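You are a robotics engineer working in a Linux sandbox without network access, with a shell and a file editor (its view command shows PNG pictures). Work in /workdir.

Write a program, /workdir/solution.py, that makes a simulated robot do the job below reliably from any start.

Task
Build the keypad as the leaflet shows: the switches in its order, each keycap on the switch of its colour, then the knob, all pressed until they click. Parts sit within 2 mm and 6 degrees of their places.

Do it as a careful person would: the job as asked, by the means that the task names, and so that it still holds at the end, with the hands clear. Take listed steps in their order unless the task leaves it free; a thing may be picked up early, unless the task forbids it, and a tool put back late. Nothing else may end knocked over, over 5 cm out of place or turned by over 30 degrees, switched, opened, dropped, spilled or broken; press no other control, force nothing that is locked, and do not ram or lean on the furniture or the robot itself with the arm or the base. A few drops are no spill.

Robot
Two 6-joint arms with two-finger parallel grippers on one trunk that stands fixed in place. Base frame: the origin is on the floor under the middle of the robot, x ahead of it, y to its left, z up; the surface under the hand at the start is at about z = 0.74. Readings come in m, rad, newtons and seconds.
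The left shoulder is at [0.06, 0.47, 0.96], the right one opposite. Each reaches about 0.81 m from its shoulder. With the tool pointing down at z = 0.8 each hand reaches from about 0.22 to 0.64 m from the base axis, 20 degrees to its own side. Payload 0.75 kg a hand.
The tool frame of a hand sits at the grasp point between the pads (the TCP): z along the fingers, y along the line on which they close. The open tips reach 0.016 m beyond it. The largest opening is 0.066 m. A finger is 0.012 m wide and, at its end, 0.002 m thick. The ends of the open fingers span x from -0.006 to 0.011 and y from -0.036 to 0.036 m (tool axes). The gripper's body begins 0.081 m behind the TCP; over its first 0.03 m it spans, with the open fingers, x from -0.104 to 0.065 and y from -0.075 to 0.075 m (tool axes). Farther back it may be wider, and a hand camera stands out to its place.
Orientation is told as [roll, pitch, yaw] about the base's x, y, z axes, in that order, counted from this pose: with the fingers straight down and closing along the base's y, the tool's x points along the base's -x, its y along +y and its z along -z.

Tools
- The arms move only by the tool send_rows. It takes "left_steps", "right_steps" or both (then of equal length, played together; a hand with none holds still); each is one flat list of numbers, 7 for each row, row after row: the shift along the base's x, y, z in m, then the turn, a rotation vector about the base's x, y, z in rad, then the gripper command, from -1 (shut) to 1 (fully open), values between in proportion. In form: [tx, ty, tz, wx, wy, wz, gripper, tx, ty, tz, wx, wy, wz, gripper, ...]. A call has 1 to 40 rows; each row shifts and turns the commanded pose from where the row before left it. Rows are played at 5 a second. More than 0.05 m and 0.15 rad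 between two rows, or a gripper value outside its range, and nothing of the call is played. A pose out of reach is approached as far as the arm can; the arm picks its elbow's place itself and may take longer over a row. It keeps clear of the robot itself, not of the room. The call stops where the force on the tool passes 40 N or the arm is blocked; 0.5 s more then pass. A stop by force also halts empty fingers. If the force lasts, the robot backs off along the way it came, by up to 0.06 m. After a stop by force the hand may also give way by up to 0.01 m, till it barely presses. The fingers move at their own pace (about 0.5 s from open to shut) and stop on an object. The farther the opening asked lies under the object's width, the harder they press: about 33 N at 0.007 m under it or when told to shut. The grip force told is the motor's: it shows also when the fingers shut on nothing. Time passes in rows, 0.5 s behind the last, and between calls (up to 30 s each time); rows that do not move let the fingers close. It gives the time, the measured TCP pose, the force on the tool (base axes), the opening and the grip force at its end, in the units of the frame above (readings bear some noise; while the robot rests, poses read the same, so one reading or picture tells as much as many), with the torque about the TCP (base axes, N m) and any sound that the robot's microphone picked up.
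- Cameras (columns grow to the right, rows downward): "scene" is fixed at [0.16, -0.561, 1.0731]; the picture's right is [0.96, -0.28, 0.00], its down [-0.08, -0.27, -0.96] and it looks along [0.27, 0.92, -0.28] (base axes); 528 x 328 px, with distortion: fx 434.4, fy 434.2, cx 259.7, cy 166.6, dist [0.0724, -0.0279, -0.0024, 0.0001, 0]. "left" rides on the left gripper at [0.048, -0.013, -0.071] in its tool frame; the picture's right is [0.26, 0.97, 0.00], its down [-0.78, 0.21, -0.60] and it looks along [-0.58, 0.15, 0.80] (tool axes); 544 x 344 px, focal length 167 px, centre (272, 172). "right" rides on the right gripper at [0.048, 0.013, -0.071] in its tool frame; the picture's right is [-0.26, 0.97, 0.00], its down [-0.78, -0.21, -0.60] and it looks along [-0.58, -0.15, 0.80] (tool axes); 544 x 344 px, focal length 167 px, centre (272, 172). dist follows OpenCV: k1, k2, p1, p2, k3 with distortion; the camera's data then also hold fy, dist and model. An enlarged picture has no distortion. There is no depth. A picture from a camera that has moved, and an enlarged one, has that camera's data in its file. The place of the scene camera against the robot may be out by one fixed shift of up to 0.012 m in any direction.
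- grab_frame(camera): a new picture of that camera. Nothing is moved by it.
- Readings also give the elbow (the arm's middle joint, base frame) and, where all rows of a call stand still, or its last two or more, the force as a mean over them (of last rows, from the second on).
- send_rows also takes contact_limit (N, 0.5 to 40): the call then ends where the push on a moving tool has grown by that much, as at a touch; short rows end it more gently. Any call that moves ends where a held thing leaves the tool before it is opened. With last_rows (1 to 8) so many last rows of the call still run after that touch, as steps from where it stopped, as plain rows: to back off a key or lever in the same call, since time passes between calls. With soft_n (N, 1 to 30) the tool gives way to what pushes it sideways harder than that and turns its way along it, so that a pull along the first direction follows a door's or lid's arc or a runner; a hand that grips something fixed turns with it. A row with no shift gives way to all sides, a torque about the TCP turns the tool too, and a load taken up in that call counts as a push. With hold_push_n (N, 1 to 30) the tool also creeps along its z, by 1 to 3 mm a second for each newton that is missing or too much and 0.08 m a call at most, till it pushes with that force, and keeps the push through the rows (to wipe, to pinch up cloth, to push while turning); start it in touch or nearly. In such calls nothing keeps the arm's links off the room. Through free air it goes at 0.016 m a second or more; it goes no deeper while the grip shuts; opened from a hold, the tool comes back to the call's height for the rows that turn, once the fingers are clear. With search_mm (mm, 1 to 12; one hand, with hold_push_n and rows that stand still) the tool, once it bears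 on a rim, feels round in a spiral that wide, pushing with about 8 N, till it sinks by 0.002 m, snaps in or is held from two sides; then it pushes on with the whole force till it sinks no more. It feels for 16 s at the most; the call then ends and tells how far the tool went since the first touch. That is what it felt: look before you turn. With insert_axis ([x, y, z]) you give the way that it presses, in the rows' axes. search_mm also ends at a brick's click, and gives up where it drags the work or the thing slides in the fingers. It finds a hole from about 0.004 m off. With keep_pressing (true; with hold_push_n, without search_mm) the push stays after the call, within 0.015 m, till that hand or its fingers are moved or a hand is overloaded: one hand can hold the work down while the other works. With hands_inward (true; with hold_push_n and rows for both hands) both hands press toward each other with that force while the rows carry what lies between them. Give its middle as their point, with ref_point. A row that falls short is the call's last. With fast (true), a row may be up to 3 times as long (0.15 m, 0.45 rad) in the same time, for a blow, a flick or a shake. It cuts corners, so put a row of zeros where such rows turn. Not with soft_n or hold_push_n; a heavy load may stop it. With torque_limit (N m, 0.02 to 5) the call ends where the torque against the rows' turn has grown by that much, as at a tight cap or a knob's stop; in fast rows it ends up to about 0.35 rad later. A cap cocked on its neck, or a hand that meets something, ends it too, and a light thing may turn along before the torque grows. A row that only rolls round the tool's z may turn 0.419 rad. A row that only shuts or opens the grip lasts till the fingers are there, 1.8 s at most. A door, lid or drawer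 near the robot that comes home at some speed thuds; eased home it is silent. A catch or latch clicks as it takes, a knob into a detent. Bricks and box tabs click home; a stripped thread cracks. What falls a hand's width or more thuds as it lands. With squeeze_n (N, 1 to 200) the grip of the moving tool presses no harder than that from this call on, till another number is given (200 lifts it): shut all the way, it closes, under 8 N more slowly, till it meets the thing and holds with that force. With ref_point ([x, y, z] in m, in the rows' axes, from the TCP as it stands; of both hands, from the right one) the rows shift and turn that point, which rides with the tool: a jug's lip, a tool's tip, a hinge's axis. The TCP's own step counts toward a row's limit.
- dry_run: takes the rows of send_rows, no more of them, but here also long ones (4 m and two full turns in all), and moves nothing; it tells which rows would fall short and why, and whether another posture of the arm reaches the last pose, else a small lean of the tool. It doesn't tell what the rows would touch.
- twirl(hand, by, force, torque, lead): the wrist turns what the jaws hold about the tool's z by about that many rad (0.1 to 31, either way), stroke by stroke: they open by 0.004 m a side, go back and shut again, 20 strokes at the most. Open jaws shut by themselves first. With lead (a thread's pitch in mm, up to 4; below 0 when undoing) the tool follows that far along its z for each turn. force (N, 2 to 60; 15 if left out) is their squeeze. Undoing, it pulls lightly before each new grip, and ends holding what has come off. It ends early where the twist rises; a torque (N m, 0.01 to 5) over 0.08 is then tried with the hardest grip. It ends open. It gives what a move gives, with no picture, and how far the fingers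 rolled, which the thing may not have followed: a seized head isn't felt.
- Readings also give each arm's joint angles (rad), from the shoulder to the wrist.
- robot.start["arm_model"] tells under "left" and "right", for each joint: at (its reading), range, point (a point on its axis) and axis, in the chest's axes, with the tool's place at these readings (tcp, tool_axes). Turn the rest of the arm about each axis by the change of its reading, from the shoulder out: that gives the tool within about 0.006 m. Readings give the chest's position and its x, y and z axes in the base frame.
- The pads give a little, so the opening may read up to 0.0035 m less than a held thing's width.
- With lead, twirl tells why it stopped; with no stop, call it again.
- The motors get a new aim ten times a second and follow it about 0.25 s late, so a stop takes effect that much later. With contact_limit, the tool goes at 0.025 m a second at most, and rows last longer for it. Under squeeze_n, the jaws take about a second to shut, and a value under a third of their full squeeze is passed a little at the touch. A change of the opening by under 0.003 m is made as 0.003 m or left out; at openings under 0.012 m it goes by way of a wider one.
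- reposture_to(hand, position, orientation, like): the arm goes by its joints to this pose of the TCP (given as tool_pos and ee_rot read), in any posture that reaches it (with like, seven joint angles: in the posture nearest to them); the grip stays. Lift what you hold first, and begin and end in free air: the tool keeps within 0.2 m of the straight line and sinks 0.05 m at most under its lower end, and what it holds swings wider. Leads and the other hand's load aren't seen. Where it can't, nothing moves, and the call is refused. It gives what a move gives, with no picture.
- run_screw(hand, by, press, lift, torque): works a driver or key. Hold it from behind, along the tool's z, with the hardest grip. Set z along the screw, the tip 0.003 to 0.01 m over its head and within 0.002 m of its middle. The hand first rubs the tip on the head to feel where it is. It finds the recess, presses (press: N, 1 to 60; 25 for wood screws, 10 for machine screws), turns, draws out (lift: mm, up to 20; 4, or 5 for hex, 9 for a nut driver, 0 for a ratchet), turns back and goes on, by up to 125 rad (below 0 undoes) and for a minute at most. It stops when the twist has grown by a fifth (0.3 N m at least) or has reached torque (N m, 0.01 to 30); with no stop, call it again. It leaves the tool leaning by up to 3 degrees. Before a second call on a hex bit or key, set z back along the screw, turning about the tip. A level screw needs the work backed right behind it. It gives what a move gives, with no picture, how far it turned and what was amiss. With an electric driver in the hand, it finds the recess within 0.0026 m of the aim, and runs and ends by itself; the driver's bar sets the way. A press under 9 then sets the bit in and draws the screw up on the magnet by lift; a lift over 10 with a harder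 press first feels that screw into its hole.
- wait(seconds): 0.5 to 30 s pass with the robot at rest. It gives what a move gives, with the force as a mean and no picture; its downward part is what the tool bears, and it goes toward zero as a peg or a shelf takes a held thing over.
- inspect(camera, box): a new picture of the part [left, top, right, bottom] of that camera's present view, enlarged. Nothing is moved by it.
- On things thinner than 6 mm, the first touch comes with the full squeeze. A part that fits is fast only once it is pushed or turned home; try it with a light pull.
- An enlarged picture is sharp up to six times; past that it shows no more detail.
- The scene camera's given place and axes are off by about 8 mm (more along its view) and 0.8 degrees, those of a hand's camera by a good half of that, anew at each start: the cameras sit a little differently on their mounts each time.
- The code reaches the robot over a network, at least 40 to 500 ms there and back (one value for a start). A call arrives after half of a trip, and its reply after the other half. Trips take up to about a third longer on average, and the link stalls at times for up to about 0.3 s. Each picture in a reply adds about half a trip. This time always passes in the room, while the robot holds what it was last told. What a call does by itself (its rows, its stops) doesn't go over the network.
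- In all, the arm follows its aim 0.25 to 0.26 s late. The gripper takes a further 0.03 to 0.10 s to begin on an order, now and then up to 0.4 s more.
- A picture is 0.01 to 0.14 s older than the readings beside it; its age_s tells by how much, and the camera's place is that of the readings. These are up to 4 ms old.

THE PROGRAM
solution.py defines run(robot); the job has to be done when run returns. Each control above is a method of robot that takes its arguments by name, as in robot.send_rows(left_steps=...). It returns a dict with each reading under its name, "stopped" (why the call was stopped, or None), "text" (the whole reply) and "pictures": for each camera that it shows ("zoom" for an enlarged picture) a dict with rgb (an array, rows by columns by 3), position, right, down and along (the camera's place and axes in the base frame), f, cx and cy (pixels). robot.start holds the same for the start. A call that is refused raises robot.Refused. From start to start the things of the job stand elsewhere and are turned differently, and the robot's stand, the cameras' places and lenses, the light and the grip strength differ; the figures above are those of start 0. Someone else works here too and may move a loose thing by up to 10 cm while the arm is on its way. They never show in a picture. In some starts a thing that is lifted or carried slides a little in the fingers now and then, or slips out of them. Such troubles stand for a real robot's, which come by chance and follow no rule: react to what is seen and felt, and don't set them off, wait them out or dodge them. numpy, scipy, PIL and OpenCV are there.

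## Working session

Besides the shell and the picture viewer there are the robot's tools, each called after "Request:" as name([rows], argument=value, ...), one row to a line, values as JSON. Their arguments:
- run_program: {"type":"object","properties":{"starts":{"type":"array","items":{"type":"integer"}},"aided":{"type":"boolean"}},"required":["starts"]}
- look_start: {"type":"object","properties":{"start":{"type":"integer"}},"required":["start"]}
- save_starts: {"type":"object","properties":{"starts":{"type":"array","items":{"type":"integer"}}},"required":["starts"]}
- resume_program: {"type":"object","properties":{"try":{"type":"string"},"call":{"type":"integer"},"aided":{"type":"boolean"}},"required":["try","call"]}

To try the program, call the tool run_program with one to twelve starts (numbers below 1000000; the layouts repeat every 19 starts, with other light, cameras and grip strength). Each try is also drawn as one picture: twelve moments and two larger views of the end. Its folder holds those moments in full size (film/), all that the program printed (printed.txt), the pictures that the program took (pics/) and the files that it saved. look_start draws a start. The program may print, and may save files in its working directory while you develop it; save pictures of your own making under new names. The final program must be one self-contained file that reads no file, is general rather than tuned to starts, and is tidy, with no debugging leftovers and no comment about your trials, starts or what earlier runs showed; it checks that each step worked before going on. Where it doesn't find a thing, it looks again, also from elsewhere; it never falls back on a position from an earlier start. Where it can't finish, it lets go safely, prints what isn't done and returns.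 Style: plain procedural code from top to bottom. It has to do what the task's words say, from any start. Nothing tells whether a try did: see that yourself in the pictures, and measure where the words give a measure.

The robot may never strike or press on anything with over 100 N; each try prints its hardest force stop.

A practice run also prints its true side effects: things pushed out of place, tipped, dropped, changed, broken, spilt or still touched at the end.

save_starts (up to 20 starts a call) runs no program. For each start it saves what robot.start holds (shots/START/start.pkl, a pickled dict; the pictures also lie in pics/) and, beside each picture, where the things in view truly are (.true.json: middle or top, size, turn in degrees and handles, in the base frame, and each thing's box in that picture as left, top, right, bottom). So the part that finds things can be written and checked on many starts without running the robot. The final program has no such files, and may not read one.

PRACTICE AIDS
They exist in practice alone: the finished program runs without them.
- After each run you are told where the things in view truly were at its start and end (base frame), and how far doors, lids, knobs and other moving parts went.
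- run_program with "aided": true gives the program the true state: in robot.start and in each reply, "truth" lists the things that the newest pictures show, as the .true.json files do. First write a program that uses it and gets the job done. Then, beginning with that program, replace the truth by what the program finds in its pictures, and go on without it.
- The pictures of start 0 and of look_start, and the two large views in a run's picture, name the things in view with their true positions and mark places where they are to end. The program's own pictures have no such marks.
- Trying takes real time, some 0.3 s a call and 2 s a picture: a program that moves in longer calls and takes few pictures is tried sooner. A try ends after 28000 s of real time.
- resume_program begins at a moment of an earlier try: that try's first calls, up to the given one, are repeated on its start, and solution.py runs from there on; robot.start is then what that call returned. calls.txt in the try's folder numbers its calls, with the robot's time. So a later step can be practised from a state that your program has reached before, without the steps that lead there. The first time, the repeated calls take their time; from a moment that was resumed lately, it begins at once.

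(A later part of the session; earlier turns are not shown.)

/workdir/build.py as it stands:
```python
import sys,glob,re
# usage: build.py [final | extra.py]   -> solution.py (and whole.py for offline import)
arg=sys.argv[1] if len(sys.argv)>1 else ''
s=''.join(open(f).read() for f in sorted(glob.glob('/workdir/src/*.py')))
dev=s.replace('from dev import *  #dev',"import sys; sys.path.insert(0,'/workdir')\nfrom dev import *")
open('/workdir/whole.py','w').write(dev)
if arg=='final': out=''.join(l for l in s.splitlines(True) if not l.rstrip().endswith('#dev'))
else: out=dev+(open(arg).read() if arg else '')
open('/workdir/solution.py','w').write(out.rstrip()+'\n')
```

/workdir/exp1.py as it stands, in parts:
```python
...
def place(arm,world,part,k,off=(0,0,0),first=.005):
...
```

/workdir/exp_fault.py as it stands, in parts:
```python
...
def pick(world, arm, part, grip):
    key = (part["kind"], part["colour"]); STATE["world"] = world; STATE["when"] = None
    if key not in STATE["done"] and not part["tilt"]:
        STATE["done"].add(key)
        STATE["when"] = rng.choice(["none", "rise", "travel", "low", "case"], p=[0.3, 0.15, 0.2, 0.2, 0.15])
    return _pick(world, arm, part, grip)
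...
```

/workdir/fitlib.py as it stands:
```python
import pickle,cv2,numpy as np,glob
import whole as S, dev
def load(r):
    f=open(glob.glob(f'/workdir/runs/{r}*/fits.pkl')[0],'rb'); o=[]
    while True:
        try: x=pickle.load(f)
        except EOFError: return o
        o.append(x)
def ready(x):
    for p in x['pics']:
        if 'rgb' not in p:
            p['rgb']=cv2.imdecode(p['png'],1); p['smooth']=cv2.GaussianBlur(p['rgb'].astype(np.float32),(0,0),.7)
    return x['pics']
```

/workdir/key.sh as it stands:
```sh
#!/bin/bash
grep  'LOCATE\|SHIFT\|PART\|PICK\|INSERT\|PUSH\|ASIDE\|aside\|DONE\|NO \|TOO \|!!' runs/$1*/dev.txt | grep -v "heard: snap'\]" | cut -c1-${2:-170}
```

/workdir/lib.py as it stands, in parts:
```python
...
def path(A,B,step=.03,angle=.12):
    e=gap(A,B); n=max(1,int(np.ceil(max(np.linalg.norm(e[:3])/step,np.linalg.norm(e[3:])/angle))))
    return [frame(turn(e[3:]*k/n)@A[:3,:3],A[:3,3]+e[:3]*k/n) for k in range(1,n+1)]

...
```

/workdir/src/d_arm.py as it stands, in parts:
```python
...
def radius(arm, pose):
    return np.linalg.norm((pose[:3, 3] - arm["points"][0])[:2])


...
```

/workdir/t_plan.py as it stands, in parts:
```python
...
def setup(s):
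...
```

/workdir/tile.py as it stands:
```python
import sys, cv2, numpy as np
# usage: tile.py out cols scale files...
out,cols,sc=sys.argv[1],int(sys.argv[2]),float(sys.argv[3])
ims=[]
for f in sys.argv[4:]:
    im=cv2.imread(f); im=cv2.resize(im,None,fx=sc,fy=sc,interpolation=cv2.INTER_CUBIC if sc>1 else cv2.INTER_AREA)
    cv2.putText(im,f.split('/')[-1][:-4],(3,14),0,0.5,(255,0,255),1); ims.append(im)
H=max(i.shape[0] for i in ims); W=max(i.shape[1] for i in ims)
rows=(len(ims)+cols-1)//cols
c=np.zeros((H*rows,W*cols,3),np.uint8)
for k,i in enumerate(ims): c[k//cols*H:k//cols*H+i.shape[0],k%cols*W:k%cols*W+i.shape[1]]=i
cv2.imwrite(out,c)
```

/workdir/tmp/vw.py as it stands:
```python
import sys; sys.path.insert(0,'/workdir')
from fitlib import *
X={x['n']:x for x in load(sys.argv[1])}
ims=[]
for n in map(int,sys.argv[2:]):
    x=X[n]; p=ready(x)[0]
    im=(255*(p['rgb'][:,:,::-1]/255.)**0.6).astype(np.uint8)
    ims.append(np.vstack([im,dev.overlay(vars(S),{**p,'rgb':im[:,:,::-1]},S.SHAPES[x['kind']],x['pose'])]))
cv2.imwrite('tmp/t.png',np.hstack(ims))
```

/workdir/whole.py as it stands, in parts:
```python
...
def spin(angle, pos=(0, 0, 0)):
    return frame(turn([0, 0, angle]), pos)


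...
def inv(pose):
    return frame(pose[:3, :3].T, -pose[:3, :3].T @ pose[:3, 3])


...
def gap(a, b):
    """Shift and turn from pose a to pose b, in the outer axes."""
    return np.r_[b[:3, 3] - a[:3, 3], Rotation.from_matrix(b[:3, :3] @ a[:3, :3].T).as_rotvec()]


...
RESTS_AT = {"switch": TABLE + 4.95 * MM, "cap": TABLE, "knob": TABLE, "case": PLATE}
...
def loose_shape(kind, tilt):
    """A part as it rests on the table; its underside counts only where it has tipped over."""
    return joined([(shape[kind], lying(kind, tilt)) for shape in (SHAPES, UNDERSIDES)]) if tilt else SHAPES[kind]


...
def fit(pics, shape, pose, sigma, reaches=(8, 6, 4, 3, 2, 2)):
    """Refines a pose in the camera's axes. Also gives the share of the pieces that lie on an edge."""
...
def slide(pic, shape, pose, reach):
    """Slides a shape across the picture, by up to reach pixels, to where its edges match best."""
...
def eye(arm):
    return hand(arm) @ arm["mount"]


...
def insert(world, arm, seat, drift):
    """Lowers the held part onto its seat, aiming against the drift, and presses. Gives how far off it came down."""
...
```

```bash
cd /workdir && sed 's/p=\[0.3, 0.15, 0.2, 0.2, 0.15\]/p=[0.45, 0, 0.1, 0, 0.45]/' exp_fault.py > exp_fault2.py && python3 build.py exp_fault2.py
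```

```text
(no output)
```

Request:
run_program(starts=[229,236,240,249])

```text
start 229: the program ran to its end; ended at 425 s after 280 calls; force stops 0; side effects: none; picture: runs/039_start229/film.png
truly, at the start (base frame, m): keypad case middle [0.478, 0.172, 0.756], turned 177.0 degrees; green key switch middle [0.421, 0.045, 0.748], turned -179.0 degrees; green keycap middle [0.363, 0.046, 0.746], turned -147.0 degrees; red key switch middle [0.393, 0.107, 0.748], turned 50.0 degrees; red keycap middle [0.369, 0.249, 0.746], turned 123.0 degrees; white key switch middle [0.406, -0.126, 0.748], turned 168.0 degrees; white keycap middle [0.438, -0.002, 0.746], turned -63.0 degrees; blue key switch middle [0.292, 0.03, 0.748], turned -98.0 degrees; blue keycap middle [0.33, 0.145, 0.746], turned -49.0 degrees; yellow key switch middle [0.402, -0.015, 0.748], turned 177.0 degrees; yellow keycap middle [0.531, 0.024, 0.746], turned -180.0 degrees; keypad knob middle [0.418, 0.349, 0.748], turned -135.0 degrees; keypad leaflet middle [0.71, 0.109, 0.873], turned -89.0 degrees
truly, at the end (base frame, m): keypad case middle [0.477, 0.174, 0.756], turned 177.0 degrees; green key switch middle [0.532, 0.169, 0.762], turned -2.0 degrees; green keycap middle [0.363, 0.046, 0.746], turned -147.0 degrees; red key switch middle [0.513, 0.17, 0.762], turned 87.0 degrees; red keycap middle [0.369, 0.249, 0.746], turned 123.0 degrees; white key switch middle [0.445, 0.055, 0.748], turned 143.0 degrees; white keycap middle [0.438, -0.002, 0.746], turned -63.0 degrees; blue key switch middle [0.292, 0.03, 0.748], turned -98.0 degrees; blue keycap middle [0.33, 0.145, 0.746], turned -49.0 degrees; yellow key switch middle [0.402, -0.015, 0.748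], turned 177.0 degrees; yellow keycap middle [0.531, 0.024, 0.746], turned -180.0 degrees; keypad knob middle [0.418, 0.349, 0.748], turned -135.0 degrees; speaker volume knob middle [0.625, -0.495, 0.91], turned to 0.0 degrees (shut 0.0, open 270.0)
truly, parts that move: speaker volume knob turns from 0 (shut) to 270 (open) degrees: 0 at the start, 0 to 0 on the way, 0 at the end
Not done: white switch, blue switch, yellow switch, green cap, red cap, white cap, blue cap, yellow cap, black knob.

start 236: the program ran to its end; ended at 1132 s after 935 calls; force stops 0; side effects: none; picture: runs/039_start236/film.png
truly, at the start (base frame, m): keypad case middle [0.338, 0.14, 0.756], turned 163.0 degrees; green key switch middle [0.424, -0.047, 0.748], turned 71.0 degrees; green keycap middle [0.313, 0.361, 0.746], turned -75.0 degrees; red key switch middle [0.552, 0.072, 0.748], turned -33.0 degrees; red keycap middle [0.462, 0.101, 0.746], turned -62.0 degrees; white key switch middle [0.373, 0.298, 0.748], turned 102.0 degrees; white keycap middle [0.299, 0.054, 0.746], turned -71.0 degrees; blue key switch middle [0.396, 0.06, 0.748], turned 54.0 degrees; blue keycap middle [0.466, 0.165, 0.746], turned -71.0 degrees; yellow key switch middle [0.473, -0.114, 0.748], turned -82.0 degrees; yellow keycap middle [0.349, 0.066, 0.746], turned -105.0 degrees; keypad knob middle [0.28, 0.238, 0.748], turned 38.0 degrees
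truly, at the end (base frame, m): keypad case middle [0.337, 0.138, 0.756], turned 162.0 degrees; green key switch middle [0.389, 0.119, 0.762], turned 72.0 degrees; green keycap middle [0.389, 0.119, 0.772], turned -108.0 degrees; red key switch middle [0.37, 0.125, 0.762], turned -17.0 degrees; red keycap middle [0.37, 0.125, 0.772], turned -17.0 degrees; white key switch middle [0.352, 0.13, 0.762], turned 73.0 degrees; white keycap middle [0.352, 0.13, 0.772], turned -18.0 degrees; blue key switch middle [0.334, 0.136, 0.762], turned 72.0 degrees; blue keycap middle [0.334, 0.136, 0.772], turned -17.0 degrees; yellow key switch middle [0.316, 0.142, 0.762], turned -18.0 degrees; yellow keycap middle [0.316, 0.142, 0.772], turned -108.0 degrees; keypad knob middle [0.283, 0.153, 0.769], turned 28.0 degrees; speaker volume knob middle [0.625, -0.495, 0.91], turned to 0.0 degrees (shut 0.0, open 270.0)
truly, parts that move: speaker volume knob turns from 0 (shut) to 270 (open) degrees: 0 at the start, 0 to 0 on the way, 0 at the end
The keypad is built.

start 240: the program ran to its end; ended at 1760 s after 966 calls; force stops 0; side effects: none; picture: runs/039_start240/film.png
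truly, at the start (base frame, m): keypad case middle [0.346, -0.006, 0.756], turned -176.0 degrees; green key switch middle [0.452, 0.165, 0.748], turned 137.0 degrees; green keycap middle [0.367, 0.426, 0.746], turned 110.0 degrees; red key switch middle [0.323, 0.163, 0.748], turned -132.0 degrees; red keycap middle [0.402, 0.18, 0.746], turned 81.0 degrees; white key switch middle [0.411, -0.072, 0.748], turned 127.0 degrees; white keycap middle [0.529, 0.22, 0.746], turned -158.0 degrees; blue key switch middle [0.285, 0.261, 0.748], turned 5.0 degrees; blue keycap middle [0.265, 0.204, 0.746], turned -137.0 degrees; yellow key switch middle [0.573, -0.073, 0.748], turned 35.0 degrees; yellow keycap middle [0.542, 0.32, 0.746], turned -111.0 degrees; keypad knob middle [0.492, 0.005, 0.748], turned -136.0 degrees; keypad leaflet middle [0.726, 0.129, 0.873], turned -92.0 degrees
truly, at the end (base frame, m): keypad case middle [0.346, -0.007, 0.756], turned -176.0 degrees; green key switch middle [0.401, -0.006, 0.762], turned 4.0 degrees; green keycap middle [0.401, -0.006, 0.772], turned -87.0 degrees; red keycap middle [0.382, -0.007, 0.772], turned 95.0 degrees; white keycap middle [0.363, -0.008, 0.772], turned -176.0 degrees; blue key switch middle [0.344, -0.009, 0.762], turned -86.0 degrees; blue keycap middle [0.344, -0.009, 0.772], turned 93.0 degrees; yellow key switch middle [0.325, -0.011, 0.762], turned 94.0 degrees; yellow keycap middle [0.576, 0.295, 0.746], turned -49.0 degrees; keypad knob middle [0.492, 0.005, 0.748], turned -136.0 degrees; speaker volume knob middle [0.625, -0.495, 0.91], turned to 0.0 degrees (shut 0.0, open 270.0)
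truly, parts that move: speaker volume knob turns from 0 (shut) to 270 (open) degrees: 0 at the start, 0 to 0 on the way, 0 at the end
Not done: yellow cap, black knob.

start 249: the program ran to its end; ended at 1205 s after 838 calls; force stops 0; side effects: none; picture: runs/039_start249/film.png
truly, at the start (base frame, m): keypad case middle [0.545, 0.136, 0.756], turned -94.0 degrees; green key switch middle [0.654, 0.187, 0.748], turned -97.0 degrees; green keycap middle [0.454, 0.09, 0.746], turned 120.0 degrees; red key switch middle [0.398, 0.046, 0.748], turned -35.0 degrees; red keycap middle [0.513, 0.25, 0.746], turned -10.0 degrees; white key switch middle [0.554, -0.105, 0.748], turned -66.0 degrees; white keycap middle [0.655, 0.262, 0.746], turned -2.0 degrees; blue key switch middle [0.439, -0.017, 0.748], turned -29.0 degrees; blue keycap middle [0.494, 0.341, 0.746], turned 59.0 degrees; yellow key switch middle [0.365, -0.096, 0.748], turned -5.0 degrees; yellow keycap middle [0.58, -0.009, 0.746], turned 76.0 degrees; keypad knob middle [0.411, 0.305, 0.748], turned 140.0 degrees
truly, at the end (base frame, m): keypad case middle [0.503, 0.1, 0.756], turned -96.0 degrees; green key switch middle [0.511, 0.155, 0.762], turned 173.0 degrees; green keycap middle [0.511, 0.155, 0.772], turned 173.0 degrees; red key switch middle [0.509, 0.136, 0.762], turned -96.0 degrees; red keycap middle [0.509, 0.136, 0.772], turned -97.0 degrees; white key switch middle [0.507, 0.117, 0.762], turned 83.0 degrees; white keycap middle [0.507, 0.117, 0.772], turned -97.0 degrees; blue key switch middle [0.505, 0.098, 0.762], turned -96.0 degrees; blue keycap middle [0.505, 0.098, 0.772], turned 173.0 degrees; yellow key switch middle [0.503, 0.079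, 0.762], turned -97.0 degrees; yellow keycap middle [0.503, 0.079, 0.772], turned -97.0 degrees; keypad knob middle [0.499, 0.044, 0.769], turned -80.0 degrees
truly, parts that move: speaker volume knob turns from 0 (shut) to 270 (open) degrees: 0 at the start, 0 to 0 on the way, 0 at the end
The keypad is built.
```

```bash
cd /workdir && ./key.sh 039_start229 150 | tail -32; tail -70 runs/039_start229/dev.txt | grep -v "send<\|travel" | cut -c1-190
```

```text
  PART green switch [424.98  47.14] 89 tilt 0
PICK left direct lean 0.0 twist 0 cost 0.05 radius 0.559 tipped 0
  NO FAULT drop travel [437.33  59.31 806.32]
ASIDE True False
LOCATE green switch
  PART green switch [405.29  45.03] 90 tilt 76
PICK left relay lean 0.13 twist 180 cost 3.18 radius 0.548 tipped 1.33
ASIDE True True
  aside [341.03 104.6  749.14] [ 14.9 -25.8   0. ] [-19.38  33.57   0.  ]
LOCATE green switch
  PART green switch [332.18 100.35] 30 tilt 0
PICK left direct lean 0.0 twist -90 cost 0.0 radius 0.459 tipped 0
  INSERT switch False [-1.62  0.01  0.49  0.39 -0.26 -0.04]
  PUSH True [-1.94  0.84  6.78  0.29 -1.07 -0.16]
DONE 1
LOCATE red switch
  PART red switch [396.76 109.37] 49 tilt 0
PICK left direct lean 0.0 twist -90 cost 0.0 radius 0.494 tipped 0
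  INSERT switch False [ 0.18  0.17  0.01 -0.25 -0.1  -0.16]
  PUSH True [-0.06  0.44 10.66 -0.27 -0.88 -0.32]
DONE 2
LOCATE white switch
  PART white switch [ 408.32 -118.38] 76 tilt 0
PICK right relay lean 0.0 twist 90 cost 0.01 radius 0.495 tipped 0
ASIDE True True
  aside [340.    24.58 745.44] [0. 0. 0.] [0. 0. 0.]
LOCATE white switch
  PART white switch [348.15  14.3 ] 0 tilt 0
PICK left direct lean 0.0 twist 180 cost 0.01 radius 0.539 tipped 0
      send<sweep l t323.7 at [426.8  88.4 807.5] lag [-59.77 -78.58 -13.73   1.41   1.99 -41.65] F [ 0.1 -0.6 -0.4] w 0.0 !! ['stopped in row 17 (left
ASIDE True False
LOCATE white switch
  scan [073] right green(367,63) blue(336,166) yellow(404,1) yellow(536,37) white(442,13) white(451,75) | all 9
  find_case 0.66 [490. 198.] 176
  scan [074] right yellow(530,47) | all 9
  find_case 0.26 [546. 248.] 72
  scan [075] left green(364,53) yellow(400,-4) yellow(529,25) white(436,1) white(447,56) | all 9
  fit identify [0.24 0.2  0.25 0.23 0.26 0.19 0.36 0.28 0.28 0.23] vs guess [ 1.9   2.42 -3.28  0.53  0.08  0.34] tilt [-1.8 -0.2  0. ] -1.1
     [076]
  fit identify [0.34 0.35 0.35 0.37 0.44] vs guess [-0.97  0.85  5.09  0.74 -0.71  2.02] tilt [-1.8 -0.2  0. ] -1.1
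     [077]
  scan [078] left yellow(403,-10) yellow(531,24) white(439,1) white(450,57) | all 9
  fit identify [0.2  0.29 0.39 0.13 0.16 0.29 0.81 0.81 0.19 0.21] vs guess [  1.42  -0.33  -1.23   0.05   0.   -11.4 ] tilt [-1.8 -0.2  0. ] -1.1
     [079]
  scan [080] left red(369,249) blue(287,32) black(424,348) | all 8
  find_case 0.76 [480. 172.] 172
  scan [081] left green(359,51) red(369,252) blue(288,36) blue(329,149) yellow(396,-9) black(423,351) white(433,-2) white(443,53) | all 9
  find_case 0.71 [478. 176.] 172
  scan [082] left yellow(398,-1) yellow(526,29) black(424,354) white(434,4) white(444,57) | all 9
  find_case 0.76 [482. 180.] 176
  scan [083] left  | all 9
  find_case 0.13 [628. 324.] 100
  scan [084] right blue(305,23) | all 9
  find_case 0.14 [ 618. -100.] 8
  scan [085] right green(375,49) blue(304,37) blue(345,148) yellow(411,-12) white(447,-1) white(458,60) | all 9
  find_case 0.26 [430. 148.] 64
  scan [086] right yellow(408,-2) yellow(540,34) white(445,10) white(455,72) | all 9
  find_case 0.37 [498. 194.] 0
  scan [087] right  | all 8
  find_case 0.13 [802. -72.] 168
  scan [088] left green(365,53) yellow(400,-4) yellow(529,25) white(437,1) white(447,56) | all 9
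  fit identify [0.28 0.25 0.26 0.29 0.22 0.26 0.23 0.27 0.17 0.2 ] vs guess [ 1.97 -2.2   0.7  -0.92  0.89 -1.78] tilt [-1.8 -0.2  0. ] -1.1
     [089]
  fit identify [0.39 0.41 0.42 0.43 0.45] vs guess [ 0.29 -0.69 -7.03 -0.73  0.92 -8.52] tilt [-1.8 -0.2  0. ] -1.1
     [090]
  scan [091] left yellow(403,-11) yellow(531,24) white(439,1) white(450,57) | all 9
  fit identify [0.14 0.29 0.35 0.16 0.18 0.26 0.86 0.86 0.17 0.15] vs guess [  1.23  -0.11  -0.95   0.12  -0.1  -11.27] tilt [-1.8 -0.2  0. ] -1.1
     [092]
```

```bash
cd /workdir && ./key.sh 039_start240 150 | tail -42
```

```text
PICK left relay lean 0.0 twist 180 cost 0.03 radius 0.509 tipped 0
ASIDE True True
LOCATE yellow cap
  PART yellow cap [547.28 314.2 ] 68 tilt 0
PICK left relay lean 0.0 twist 180 cost 0.03 radius 0.512 tipped 0
ASIDE True True
LOCATE yellow cap
  PART yellow cap [552.85 301.45] 48 tilt 0
PICK left relay lean 0.0 twist 180 cost 0.04 radius 0.521 tipped 0
ASIDE True True
LOCATE yellow cap
  PART yellow cap [554.68 302.79] 48 tilt 0
PICK left relay lean 0.0 twist 180 cost 0.04 radius 0.522 tipped 0
ASIDE True True
LOCATE yellow cap
  PART yellow cap [555.66 301.08] 58 tilt 0
PICK left relay lean 0.0 twist 180 cost 0.04 radius 0.524 tipped 0
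ASIDE True True
LOCATE yellow cap
  PART yellow cap [560.49 292.97] 28 tilt 0
PICK left relay lean 0.0 twist 180 cost 0.05 radius 0.531 tipped 0
ASIDE True True
LOCATE yellow cap
  PART yellow cap [563.34 291.62] 28 tilt 0
PICK left relay lean 0.0 twist 180 cost 0.05 radius 0.534 tipped 0
ASIDE True True
LOCATE yellow cap
  PART yellow cap [567.16 295.23] 31 tilt 0
PICK left relay lean 0.0 twist 180 cost 0.04 radius 0.536 tipped 0
ASIDE True True
LOCATE yellow cap
  PART yellow cap [570.3  294.76] 31 tilt 0
PICK left relay lean 0.0 twist 180 cost 0.05 radius 0.539 tipped 0
ASIDE True True
LOCATE yellow cap
  PART yellow cap [572.43 294.1 ] 31 tilt 0
PICK left relay lean 0.0 twist 180 cost 0.05 radius 0.542 tipped 0
ASIDE True True
LOCATE yellow cap
  PART yellow cap [574.71 292.91] 31 tilt 0
PICK left relay lean 0.0 twist 180 cost 0.05 radius 0.544 tipped 0
ASIDE True True
```

```bash
cd /workdir && grep -n "stopped in row" runs/039_start229/dev.txt | cut -c1-420; n=$(grep -n "stopped in row" runs/039_start229/dev.txt | head -1| cut -d: -f1); sed -n "$((n-16)),+30p" runs/039_start229/dev.txt | cut -c1-170; python3 tile.py tmp/t.png 3 1 runs/039_start229/{076_identify,077_identify,089_identify,090_identify}.jpg; ls runs/039_start229 | grep identify | tail -12
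```

```text
364:      send<sweep l t323.7 at [426.8  88.4 807.5] lag [-59.77 -78.58 -13.73   1.41   1.99 -41.65] F [ 0.1 -0.6 -0.4] w 0.0 !! ['stopped in row 17 (left hand): the held thing left the tool; the commanded pose is now the measured one']
PICK left direct lean 0.0 twist 180 cost 0.01 radius 0.539 tipped 0
  travel left 0.065 [0, 5, 1]
      send<sweep l t307.7 at [327.4  22.1 806.7] lag [ 2.23  4.08  1.06 -0.37  1.    0.69] F [ 0.78 -0.57  1.53] w 28.1
      send<sweep l t309.4 at [329.7  17.8 792.1] lag [-5.47  4.41 -2.4   0.27  1.58 -0.04] F [-4.3  5.5  1.3] w 28.1
  fit sight_part [0.85 0.85 0.85 0.85] vs guess [-1.12  0.65  1.01 -0.09  0.05 -0.44] tilt [-1.8 -0.1  0. ] -2.2
     [060]
      send<sweep l t311.6 at [341.8  15.8 762.7] lag [-4.81  4.25 -2.18  0.33  1.22  0.05] F [-4.8  7.3  2.3] w 28.1
  fit sight_part [0.83 0.83 0.83 0.83] vs guess [-0.9   2.31  4.61  0.09  0.06  0.17] tilt [-1.7 -0.2  0. ] -1.0
     [061]
      send<creep l t313.3 at [343.3  16.5 754.4] lag [-5.96  4.95 -2.24  0.45  1.27 -0.01] F [-4.9  6.7  0.9] w 28.1
      send<creep l t314.5 at [346.3  15.7 748.8] lag [-5.38  5.82 -3.14  0.45  1.27  0.05] F [-4.1  6.4  1.7] w 28.1
      send<creep l t315.8 at [347.4  14.2 745.5] lag [-5.43  5.59 -2.34  0.45  1.27 -0.01] F [-4.3  7.1  1.5] w 28.1
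  before grip [ 0.24 -0.04  0.8 ] [-4.3  7.1  1.5]
      send<set_opening l t317.1 at [347.9  13.7 745.4] lag [-4.99  5.04 -2.45  0.28  1.16 -0.13] F [-3.38  5.13  1.66] w 14.5
      send<sweep l t319.1 at [347.9  13.6 773.7] lag [ -6.98   8.36 -18.24   1.47   2.01  -0.13] F [-0.7 -0.7 -3.1] w 14.5
  travel left 0.065 [6, 10, 1]
      send<sweep l t323.7 at [426.8  88.4 807.5] lag [-59.77 -78.58 -13.73   1.41   1.99 -41.65] F [ 0.1 -0.6 -0.4] w 0.0 !! ['stopped in row 17 (left hand): the held thi
ASIDE True False
      send<set_opening l t324.9 at [426.4  88.9 807.6] lag [-0.42  0.45  0.11  0.16  0.08 -0.  ] F [-2.29  2.49 -0.31] w 12.0
      send<sweep l t327.0 at [425.7  90.5 826.1] lag [ -2.48   3.49 -12.45   1.08   0.86   0.19] F [ 0.5 -0.2 -4.2] w 12.0
LOCATE white switch
  travel left 0.065 [0, 2, 1]
      send<sweep l t328.6 at [428.2  85.6 892.3] lag [  0.04   0.17 -10.23   1.13   0.84   0.38] F [ 0.08 -0.19 -2.69] w 65.7
  scan [062] left green(365,52) yellow(401,-9) yellow(530,24) white(437,-0) white(447,56) | all 9
  fit identify [0.24 0.29 0.24 0.21 0.24 0.24 0.3  0.27 0.32 0.19] vs guess [ 3.36  2.82 -3.09  0.07 -0.16 -2.31] tilt [-1.8 -0.2  0. ] -1.1
     [063]
  fit identify [0.34 0.38 0.38 0.43 0.44] vs guess [ 2.49  2.99 -4.52 -0.26  0.29 -7.42] tilt [-1.8 -0.2  0. ] -1.1
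     [064]
  travel left 0.065 [0, 3, 1]
      send<sweep l t332.8 at [417.6  20.8 885.6] lag [ 3.4  -0.24 -9.39  0.38  0.67  0.42] F [ 6.26 -7.3  -0.03] w 65.7
  scan [065] left yellow(403,-10) yellow(531,24) white(440,1) white(450,57) | all 9
053_identify.jpg
057_identify.jpg
059_identify.jpg
063_identify.jpg
064_identify.jpg
066_identify.jpg
076_identify.jpg
077_identify.jpg
079_identify.jpg
089_identify.jpg
090_identify.jpg
092_identify.jpg
```

```bash
cd /workdir && ./key.sh 039_start240 150 | tail -75 | head -38; n=$(grep -n "FAULT" runs/039_start240/dev.txt | tail -1| cut -d: -f1); sed -n "$n,+70p" runs/039_start240/dev.txt | grep -v "send<" | cut -c1-190
```

```text
LOCATE blue cap
  PART blue cap [267.51 190.12] 43 tilt 0
PICK left relay lean 0.0 twist -90 cost 0.02 radius 0.348 tipped 0
ASIDE True True
LOCATE blue cap
  PART blue cap [269.86 190.07] 43 tilt 0
PICK left relay lean 0.0 twist -90 cost 0.02 radius 0.35 tipped 0
ASIDE True True
LOCATE blue cap
  PART blue cap [267.95 187.37] 2 tilt 0
PICK left relay lean 0.0 twist -90 cost 0.03 radius 0.351 tipped 0
ASIDE True True
LOCATE blue cap
  PART blue cap [271.55 217.58] 11 tilt 180
PICK left relay lean 0.87 twist 180 cost 6.71 radius 0.329 tipped 3.14
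ASIDE True True
  aside [358.65 -72.   746.45] [ -0.   -29.79   0.  ] [  0.   100.36  -0.  ]
LOCATE blue cap
  PART blue cap [357.85 -59.28] 3 tilt 106
PICK right relay lean 0.52 twist 180 cost 3.96 radius 0.507 tipped 1.84
ASIDE True True
  aside [359.57 -72.   747.14] [ -0.   -29.79   0.  ] [ 0.   45.91 -0.  ]
LOCATE blue cap
  PART blue cap [358.34 -68.51] 0 tilt 0
PICK right direct lean 0.0 twist 90 cost 0.01 radius 0.5 tipped 0
  INSERT cap True [ 0.67 -0.55 -1.05  0.77 -0.85 -0.29]
DONE 9
LOCATE yellow cap
  PART yellow cap [544.33 319.95] 66 tilt 0
PICK left relay lean 0.0 twist 180 cost 0.03 radius 0.507 tipped 0
ASIDE True True
LOCATE yellow cap
  PART yellow cap [544.4 312.6] 70 tilt 0
PICK left relay lean 0.0 twist 180 cost 0.03 radius 0.509 tipped 0
ASIDE True True
LOCATE yellow cap
  PART yellow cap [547.28 314.2 ] 68 tilt 0
PICK left relay lean 0.0 twist 180 cost 0.03 radius 0.512 tipped 0
  NO FAULT case 0.030561246150311992
ASIDE True True
  aside [356.72  40.   740.99] [-0.   -7.45  0.  ] [0. 0. 0.]
  travel left 0.065 [4, 6, 1]
SHIFT [-0.03  0.03  0.  ] [ 40.  -2.  -9.   0.   0. 180.]
  travel left 0.065 [6, 26, 1]
  fit sight_keypad [0.18 0.18 0.19] vs guess [-1.62 -5.52 -4.   -0.28  0.64  1.68] tilt [-0.2  0.6  0. ] 0.4
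     [098]
  travel left 0.065 [0, 18, 1]
  travel right 0.065 [0, 15, 1]
  scan [099] right green(353,52) red(395,186) black(490,16) | all 6
  find_case 0.92 [342.   0.] 4
  travel right 0.065 [0, 3, 1]
  scan [100] right green(352,54) red(393,187) | all 6
  find_case 0.88 [346.   4.] 4
  fit locate_case [0.49 0.48 0.49 0.42 0.5  0.62 0.89 0.88 0.88 0.88] vs guess [-3.37 -3.7  -4.02  1.01  0.53  4.08] tilt [-0.6  1.2  0. ] -2.2
     [101]
  fit locate_case [0.88] vs guess [-0.01 -0.    0.03  0.04  0.03  0.01] tilt [-0.6  1.2  0. ] -2.2
     [102]
LOCATE green cap
  travel right 0.065 [0, 4, 1]
  scan [103] right green(355,52) red(397,186) blue(257,200) black(498,14) white(526,230) | all 6
  fit identify [0.33 0.24 0.28 0.27 0.21 0.89 0.91 0.3  0.32 0.31] vs guess [  0.84   0.96   0.34   0.18  -0.23 -13.56] tilt [-1.6  0.6  0. ] 1.7
     [104]
  PART green cap [355.18  52.74] 4 tilt 0
PICK right direct lean 0.13 twist -90 cost 0.18 radius 0.6 tipped 0
  travel right 0.065 [0, 21, 1]
  fit sight_part [0.67 0.67 0.6  0.63] vs guess [ 1.21 -0.8   1.24  0.57  0.01 -0.63] tilt [-1.8  0.9  0. ] 1.5
     [105]
  fit sight_part [0.71 0.7  0.54 0.54] vs guess [-0.18  0.16 -0.51 -0.44 -0.74  0.04] tilt [-2.4  0.9  0. ] 0.5
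     [106]
  before grip [-0.4   0.69  0.78] [-4.9 -9.8  1.9]
  travel right 0.065 [6, 39, 1]
  fit sight_held [0.65 0.59 0.67 0.68] vs guess [-1.68  0.1   1.19 -0.01  3.28 -0.11] tilt [-1.9  1.6  0. ] 0.9
     [107]
  held [  4.89  -0.89  -5.36  -0.31 -10.71  -0.1 ] width 0.0168
  fit sight_keypad [0.89 0.89 0.72] vs guess [-0.5  -4.14 -0.04 -0.47  0.54  2.05] tilt [-1.9  1.6  0. ] 0.9
     [108]
  fit sight_keypad [0.64 0.68] vs guess [-0.04  0.   -0.04 -0.09 -0.12 -0.  ] tilt [-1.9  1.6  0. ] 0.9
     [109]
```

```bash
cd /workdir && python3 tmp/vw.py 039_start229 64 77 90 && cp tmp/t.png tmp/t1.png && python3 tile.py tmp/t2.png 3 1 runs/039_start229/{064_identify,077_identify,090_identify}.jpg && python3 -c "
import cv2,numpy as np
a=cv2.imread('tmp/t1.png')[:344]; b=cv2.imread('tmp/t2.png')
im=np.vstack([a,b[:344,:a.shape[1]]])
out=np.hstack([np.vstack([cv2.resize(im[y+90:y+270,x+170:x+380],None,fx=3,fy=3,interpolation=cv2.INTER_CUBIC) for y in (0,344)]) for x in (0,544,1088)])
cv2.imwrite('tmp/t.png',out)"
```

```text
(no output)
```

View /workdir/tmp/t.png

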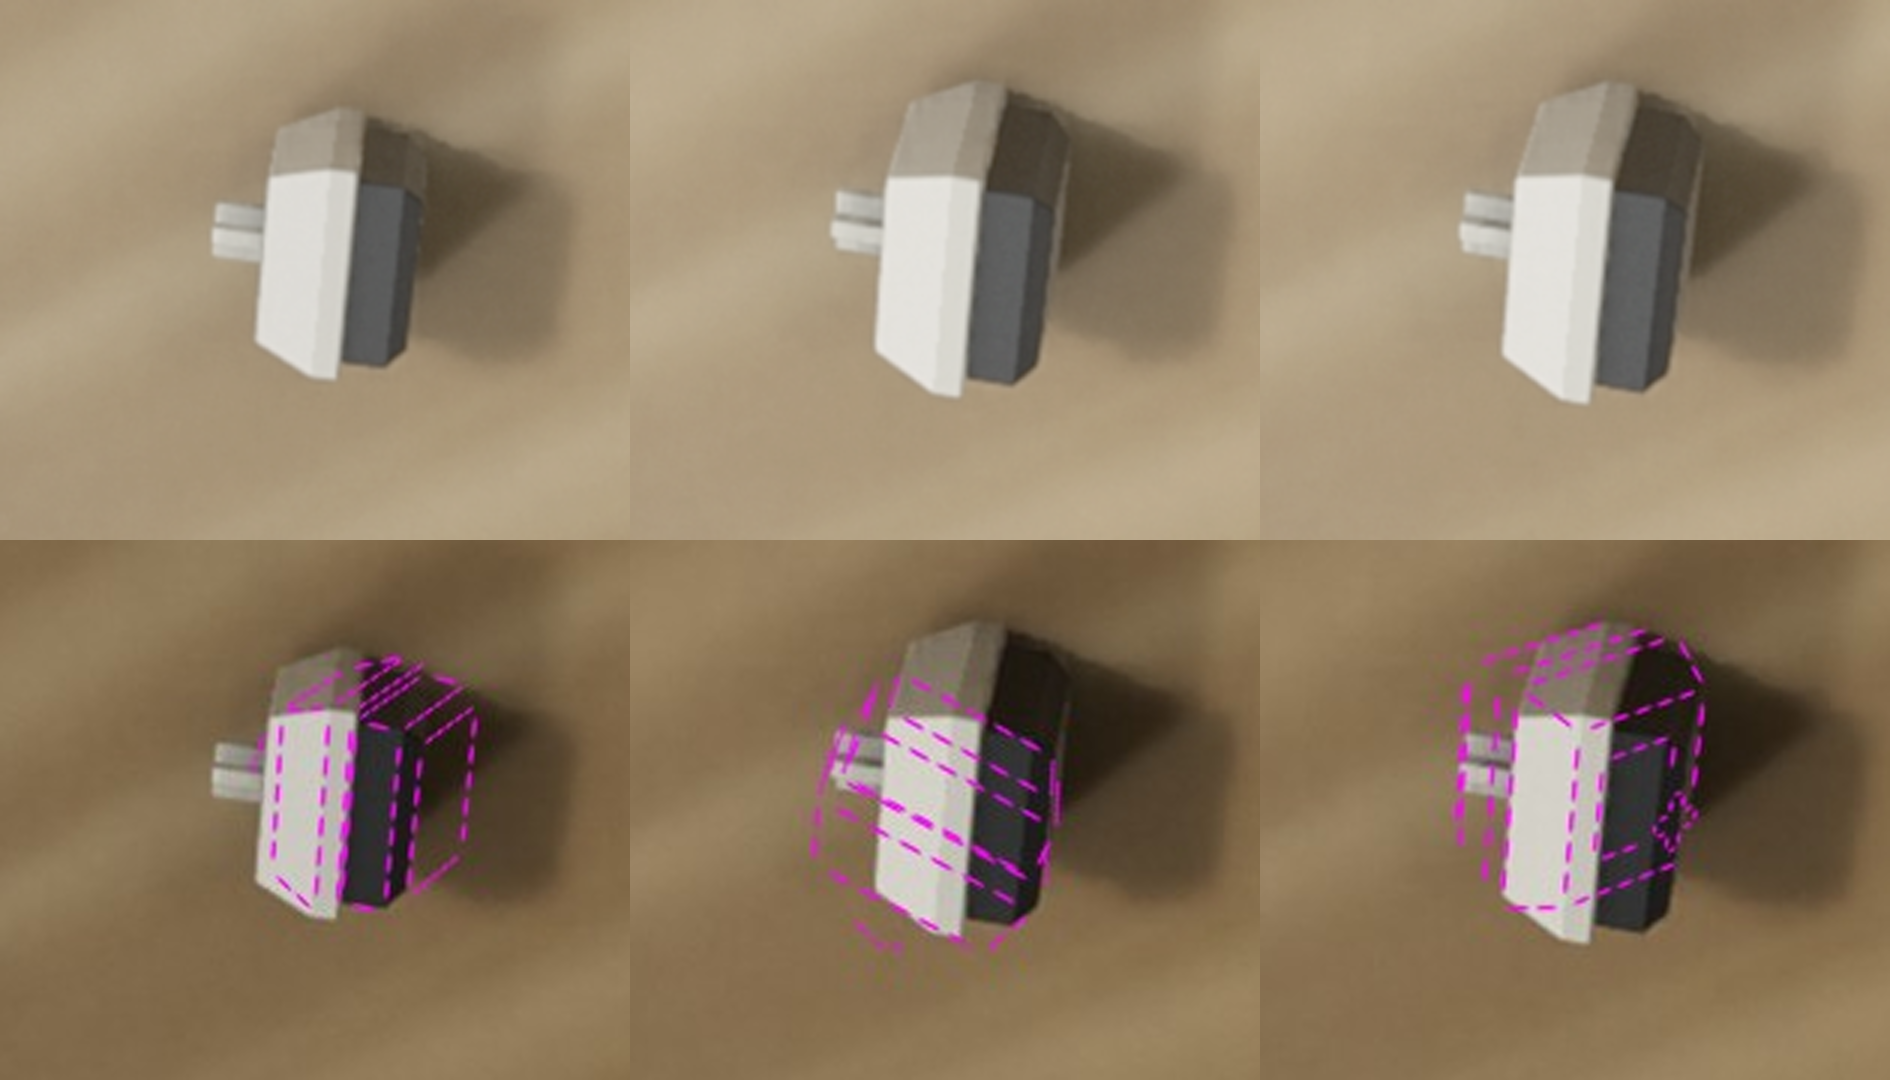

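```bash
cd /workdir && cat > tmp/t_tip.py <<'E'
import sys; sys.path.insert(0,'/workdir')
from fitlib import *
import whole as W, numpy as np
R={r['n']:r for r in load('039_start229')}
for n in (64,77,90):
    r=R[n]; pic=ready(r)[0]; arm=r['arm']; eye=W.eye(arm); place=r['place']
    for reach in (0.005,0.009):
      for tilt in (52,76,83,90,100,110):
        sh=W.loose_shape('switch',np.radians(tilt)); best=[]
        for yaw in range(0,360,15):
            seen=W.inv(eye)@W.spin(np.radians(yaw),[*place[:2],W.RESTS_AT['switch']])
            px=int(reach*pic['f']/np.linalg.norm(seen[:3,3]))
            p,q=W.fit([pic],sh,W.slide(pic,sh,seen,px),[0.005]*3+[.02,.02,.3]); best.append((q,yaw,W.gap(eye@seen,eye@p)))
        q,yaw,g=max(best,key=lambda b:b[0]); print(n,reach,tilt,round(q,2),yaw,(g[:3]*1000).round(1),np.degrees(g[3:]).round(1))
E
python3 tmp/t_tip.py
```

```text
64 0.005 52 0.33 330 [ 1.4 -1.6 -5.8] [-0.2  0.4 -5.7]
64 0.005 76 0.34 150 [ 2.5  2.4 -1.6] [ 0.7 -1.  10. ]
64 0.005 83 0.73 240 [-0.7  2.3  0.8] [ 3.9 -1.1 -9.7]
64 0.005 90 0.88 240 [-0.9  2.6  2.9] [-0.3  0.2 -8.6]
64 0.005 100 0.44 225 [-0.8  3.7  3.6] [-1.1  1.7  7.3]
64 0.005 110 0.44 240 [ 2.5  3.  -4.5] [-0.3  0.3 -7.4]
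64 0.009 52 0.33 45 [-1.9  2.2  2.1] [-0.2 -0.8  4.3]
64 0.009 76 0.34 330 [-0.   0.2  0.1] [-0.9  0.1  6.5]
64 0.009 83 0.73 240 [-0.7  2.3  0.8] [ 3.9 -1.1 -9.7]
64 0.009 90 0.88 240 [-0.9  2.6  2.9] [-0.3  0.2 -8.6]
64 0.009 100 0.44 225 [-0.8  3.7  3.6] [-1.1  1.7  7.3]
64 0.009 110 0.44 240 [ 2.5  3.  -4.5] [-0.3  0.3 -7.4]
77 0.005 52 0.34 60 [-0.4  0.3 -3.9] [-0.5  0.7 -8.5]
77 0.005 76 0.44 300 [-1.   0.9  5.1] [ 0.7 -0.7  2. ]
77 0.005 83 0.74 225 [-0.4  2.5  0.7] [ 2.8 -4.   5.4]
77 0.005 90 0.79 240 [-1.2  3.1  1.7] [ 0.3  0.6 -8.8]
77 0.005 100 0.45 240 [-1.   3.4  1.8] [-3.6  3.3 -6.3]
77 0.005 110 0.37 240 [0.2 5.3 2.8] [-0.5  0.2 -8.6]
77 0.009 52 0.34 60 [-0.4  0.3 -3.9] [-0.5  0.7 -8.5]
77 0.009 76 0.44 300 [-1.   0.9  5.1] [ 0.7 -0.7  2. ]
77 0.009 83 0.74 225 [-0.4  2.5  0.7] [ 2.8 -4.   5.4]
77 0.009 90 0.79 240 [-1.2  3.1  1.7] [ 0.3  0.6 -8.8]
77 0.009 100 0.45 240 [-1.   3.4  1.8] [-3.6  3.3 -6.3]
77 0.009 110 0.37 240 [0.2 5.3 2.8] [-0.5  0.2 -8.6]
90 0.005 52 0.45 60 [ 0.3 -0.7 -7. ] [-0.7  0.9 -8.5]
90 0.005 76 0.43 315 [ 1.1 -1.1 -4.6] [ 0.7 -0.2 -9. ]
90 0.005 83 0.82 225 [-0.2  2.3  0.5] [ 2.9 -4.1  5.7]
90 0.005 90 0.82 240 [-1.   3.   1.9] [ 0.3  0.6 -8.8]
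90 0.005 100 0.47 240 [-1.   3.4  2.3] [-3.9  3.4 -6.7]
90 0.005 110 0.39 240 [ 1.3  4.1 -0.9] [-0.7  0.1 -7.6]
90 0.009 52 0.45 60 [ 0.3 -0.7 -7. ] [-0.7  0.9 -8.5]
90 0.009 76 0.41 300 [-0.3  0.1  3.9] [ 0.1 -0.5  2. ]
90 0.009 83 0.82 225 [-0.2  2.3  0.5] [ 2.9 -4.1  5.7]
90 0.009 90 0.82 240 [-1.   3.   1.9] [ 0.3  0.6 -8.8]
90 0.009 100 0.47 240 [-1.   3.4  2.3] [-3.9  3.4 -6.7]
90 0.009 110 0.39 240 [ 1.3  4.1 -0.9] [-0.7  0.1 -7.6]
```

```bash
cd /workdir && sed -n 22,80p t_plan.py; cat > tmp/t_main.py <<'E'
import sys; sys.path.insert(0,'/workdir')
from t_plan import *
for s in range(19):
    w,parts=setup(s)
    print(s,[(round(radius(a,w['case']),3),round(np.mean([radius(a,p['pose']) for p in parts]),2)) for a in w['arms']],w['main']['name'])
E
python3 tmp/t_main.py
```

```text
if __name__=='__main__':
  import time
  for s in (map(int,sys.argv[1:]) if sys.argv[1:] else range(19)):
    w,parts=setup(s); m=w['main']
    out=[]; worst=0
    for k,pl in [('switch',0),('switch',4),('knob',0)]:
        c,l=min((plan_seat(w,m,k,pl,grip_on(k,l))[0],l) for l in LEANS[:5]); worst=max(worst,c)
        out.append(f"{k}{pl} r{radius(m,w['case']@seat_of(k,pl)):.3f} c{c:.2f} l{l}")
    t=time.time()
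    print(s,m['name'],len(parts),'leaflet' if w['leaflet'] is not None else 'NOLEAF',' | '.join(out),*([plan_shift(w),round(time.time()-t,1)] if worst>.25 else []))
    for p in parts:
        if min(plan_pick(w,a,p,l,False)[0] for a in w['arms'] for l in LEANS[:5])<.5: continue
        res=[min((plan_pick(w,a,p,l,True)+(l,) for l in LEANS),key=lambda o:o[0]) for a in w['arms']]
        print('     ',p['colour'],p['kind'],p['pose'][:2,3],[f"r{radius(a,p['pose']):.3f} c{c:.2f} l{l} t{np.degrees(yaw_of(g))%90:.0f}" for a,(c,g,l) in zip(w['arms'],res)])
0 [(np.float64(0.492), np.float64(0.43)), (np.float64(0.674), np.float64(0.79))] left
1 [(np.float64(0.515), np.float64(0.53)), (np.float64(0.764), np.float64(0.65))] left
2 [(np.float64(0.591), np.float64(0.59)), (np.float64(0.778), np.float64(0.74))] left
3 [(np.float64(0.513), np.float64(0.56)), (np.float64(0.629), np.float64(0.78))] left
4 [(np.float64(0.466), np.float64(0.43)), (np.float64(0.536), np.float64(0.69))] left
5 [(np.float64(0.593), np.float64(0.56)), (np.float64(0.63), np.float64(0.69))] left
6 [(np.float64(0.435), np.float64(0.47)), (np.float64(0.7), np.float64(0.65))] left
7 [(np.float64(0.573), np.float64(0.5)), (np.float64(0.662), np.float64(0.67))] left
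8 [(np.float64(0.433), np.float64(0.5)), (np.float64(0.667), np.float64(0.69))] left
9 [(np.float64(0.491), np.float64(0.5)), (np.float64(0.759), np.float64(0.69))] left
10 [(np.float64(0.507), np.float64(0.52)), (np.float64(0.817), np.float64(0.68))] left
11 [(np.float64(0.554), np.float64(0.5)), (np.float64(0.819), np.float64(0.78))] left
12 [(np.float64(0.558), np.float64(0.49)), (np.float64(0.542), np.float64(0.74))] right
13 [(np.float64(0.682), np.float64(0.68)), (np.float64(0.487), np.float64(0.46))] right
14 [(np.float64(0.477), np.float64(0.38)), (np.float64(0.72), np.float64(0.74))] left
15 [(np.float64(0.552), np.float64(0.52)), (np.float64(0.655), np.float64(0.66))] left
16 [(np.float64(0.558), np.float64(0.45)), (np.float64(0.67), np.float64(0.74))] left
17 [(np.float64(0.704), np.float64(0.7)), (np.float64(0.509), np.float64(0.54))] right
18 [(np.float64(0.559), np.float64(0.5)), (np.float64(0.71), np.float64(0.74))] left
```

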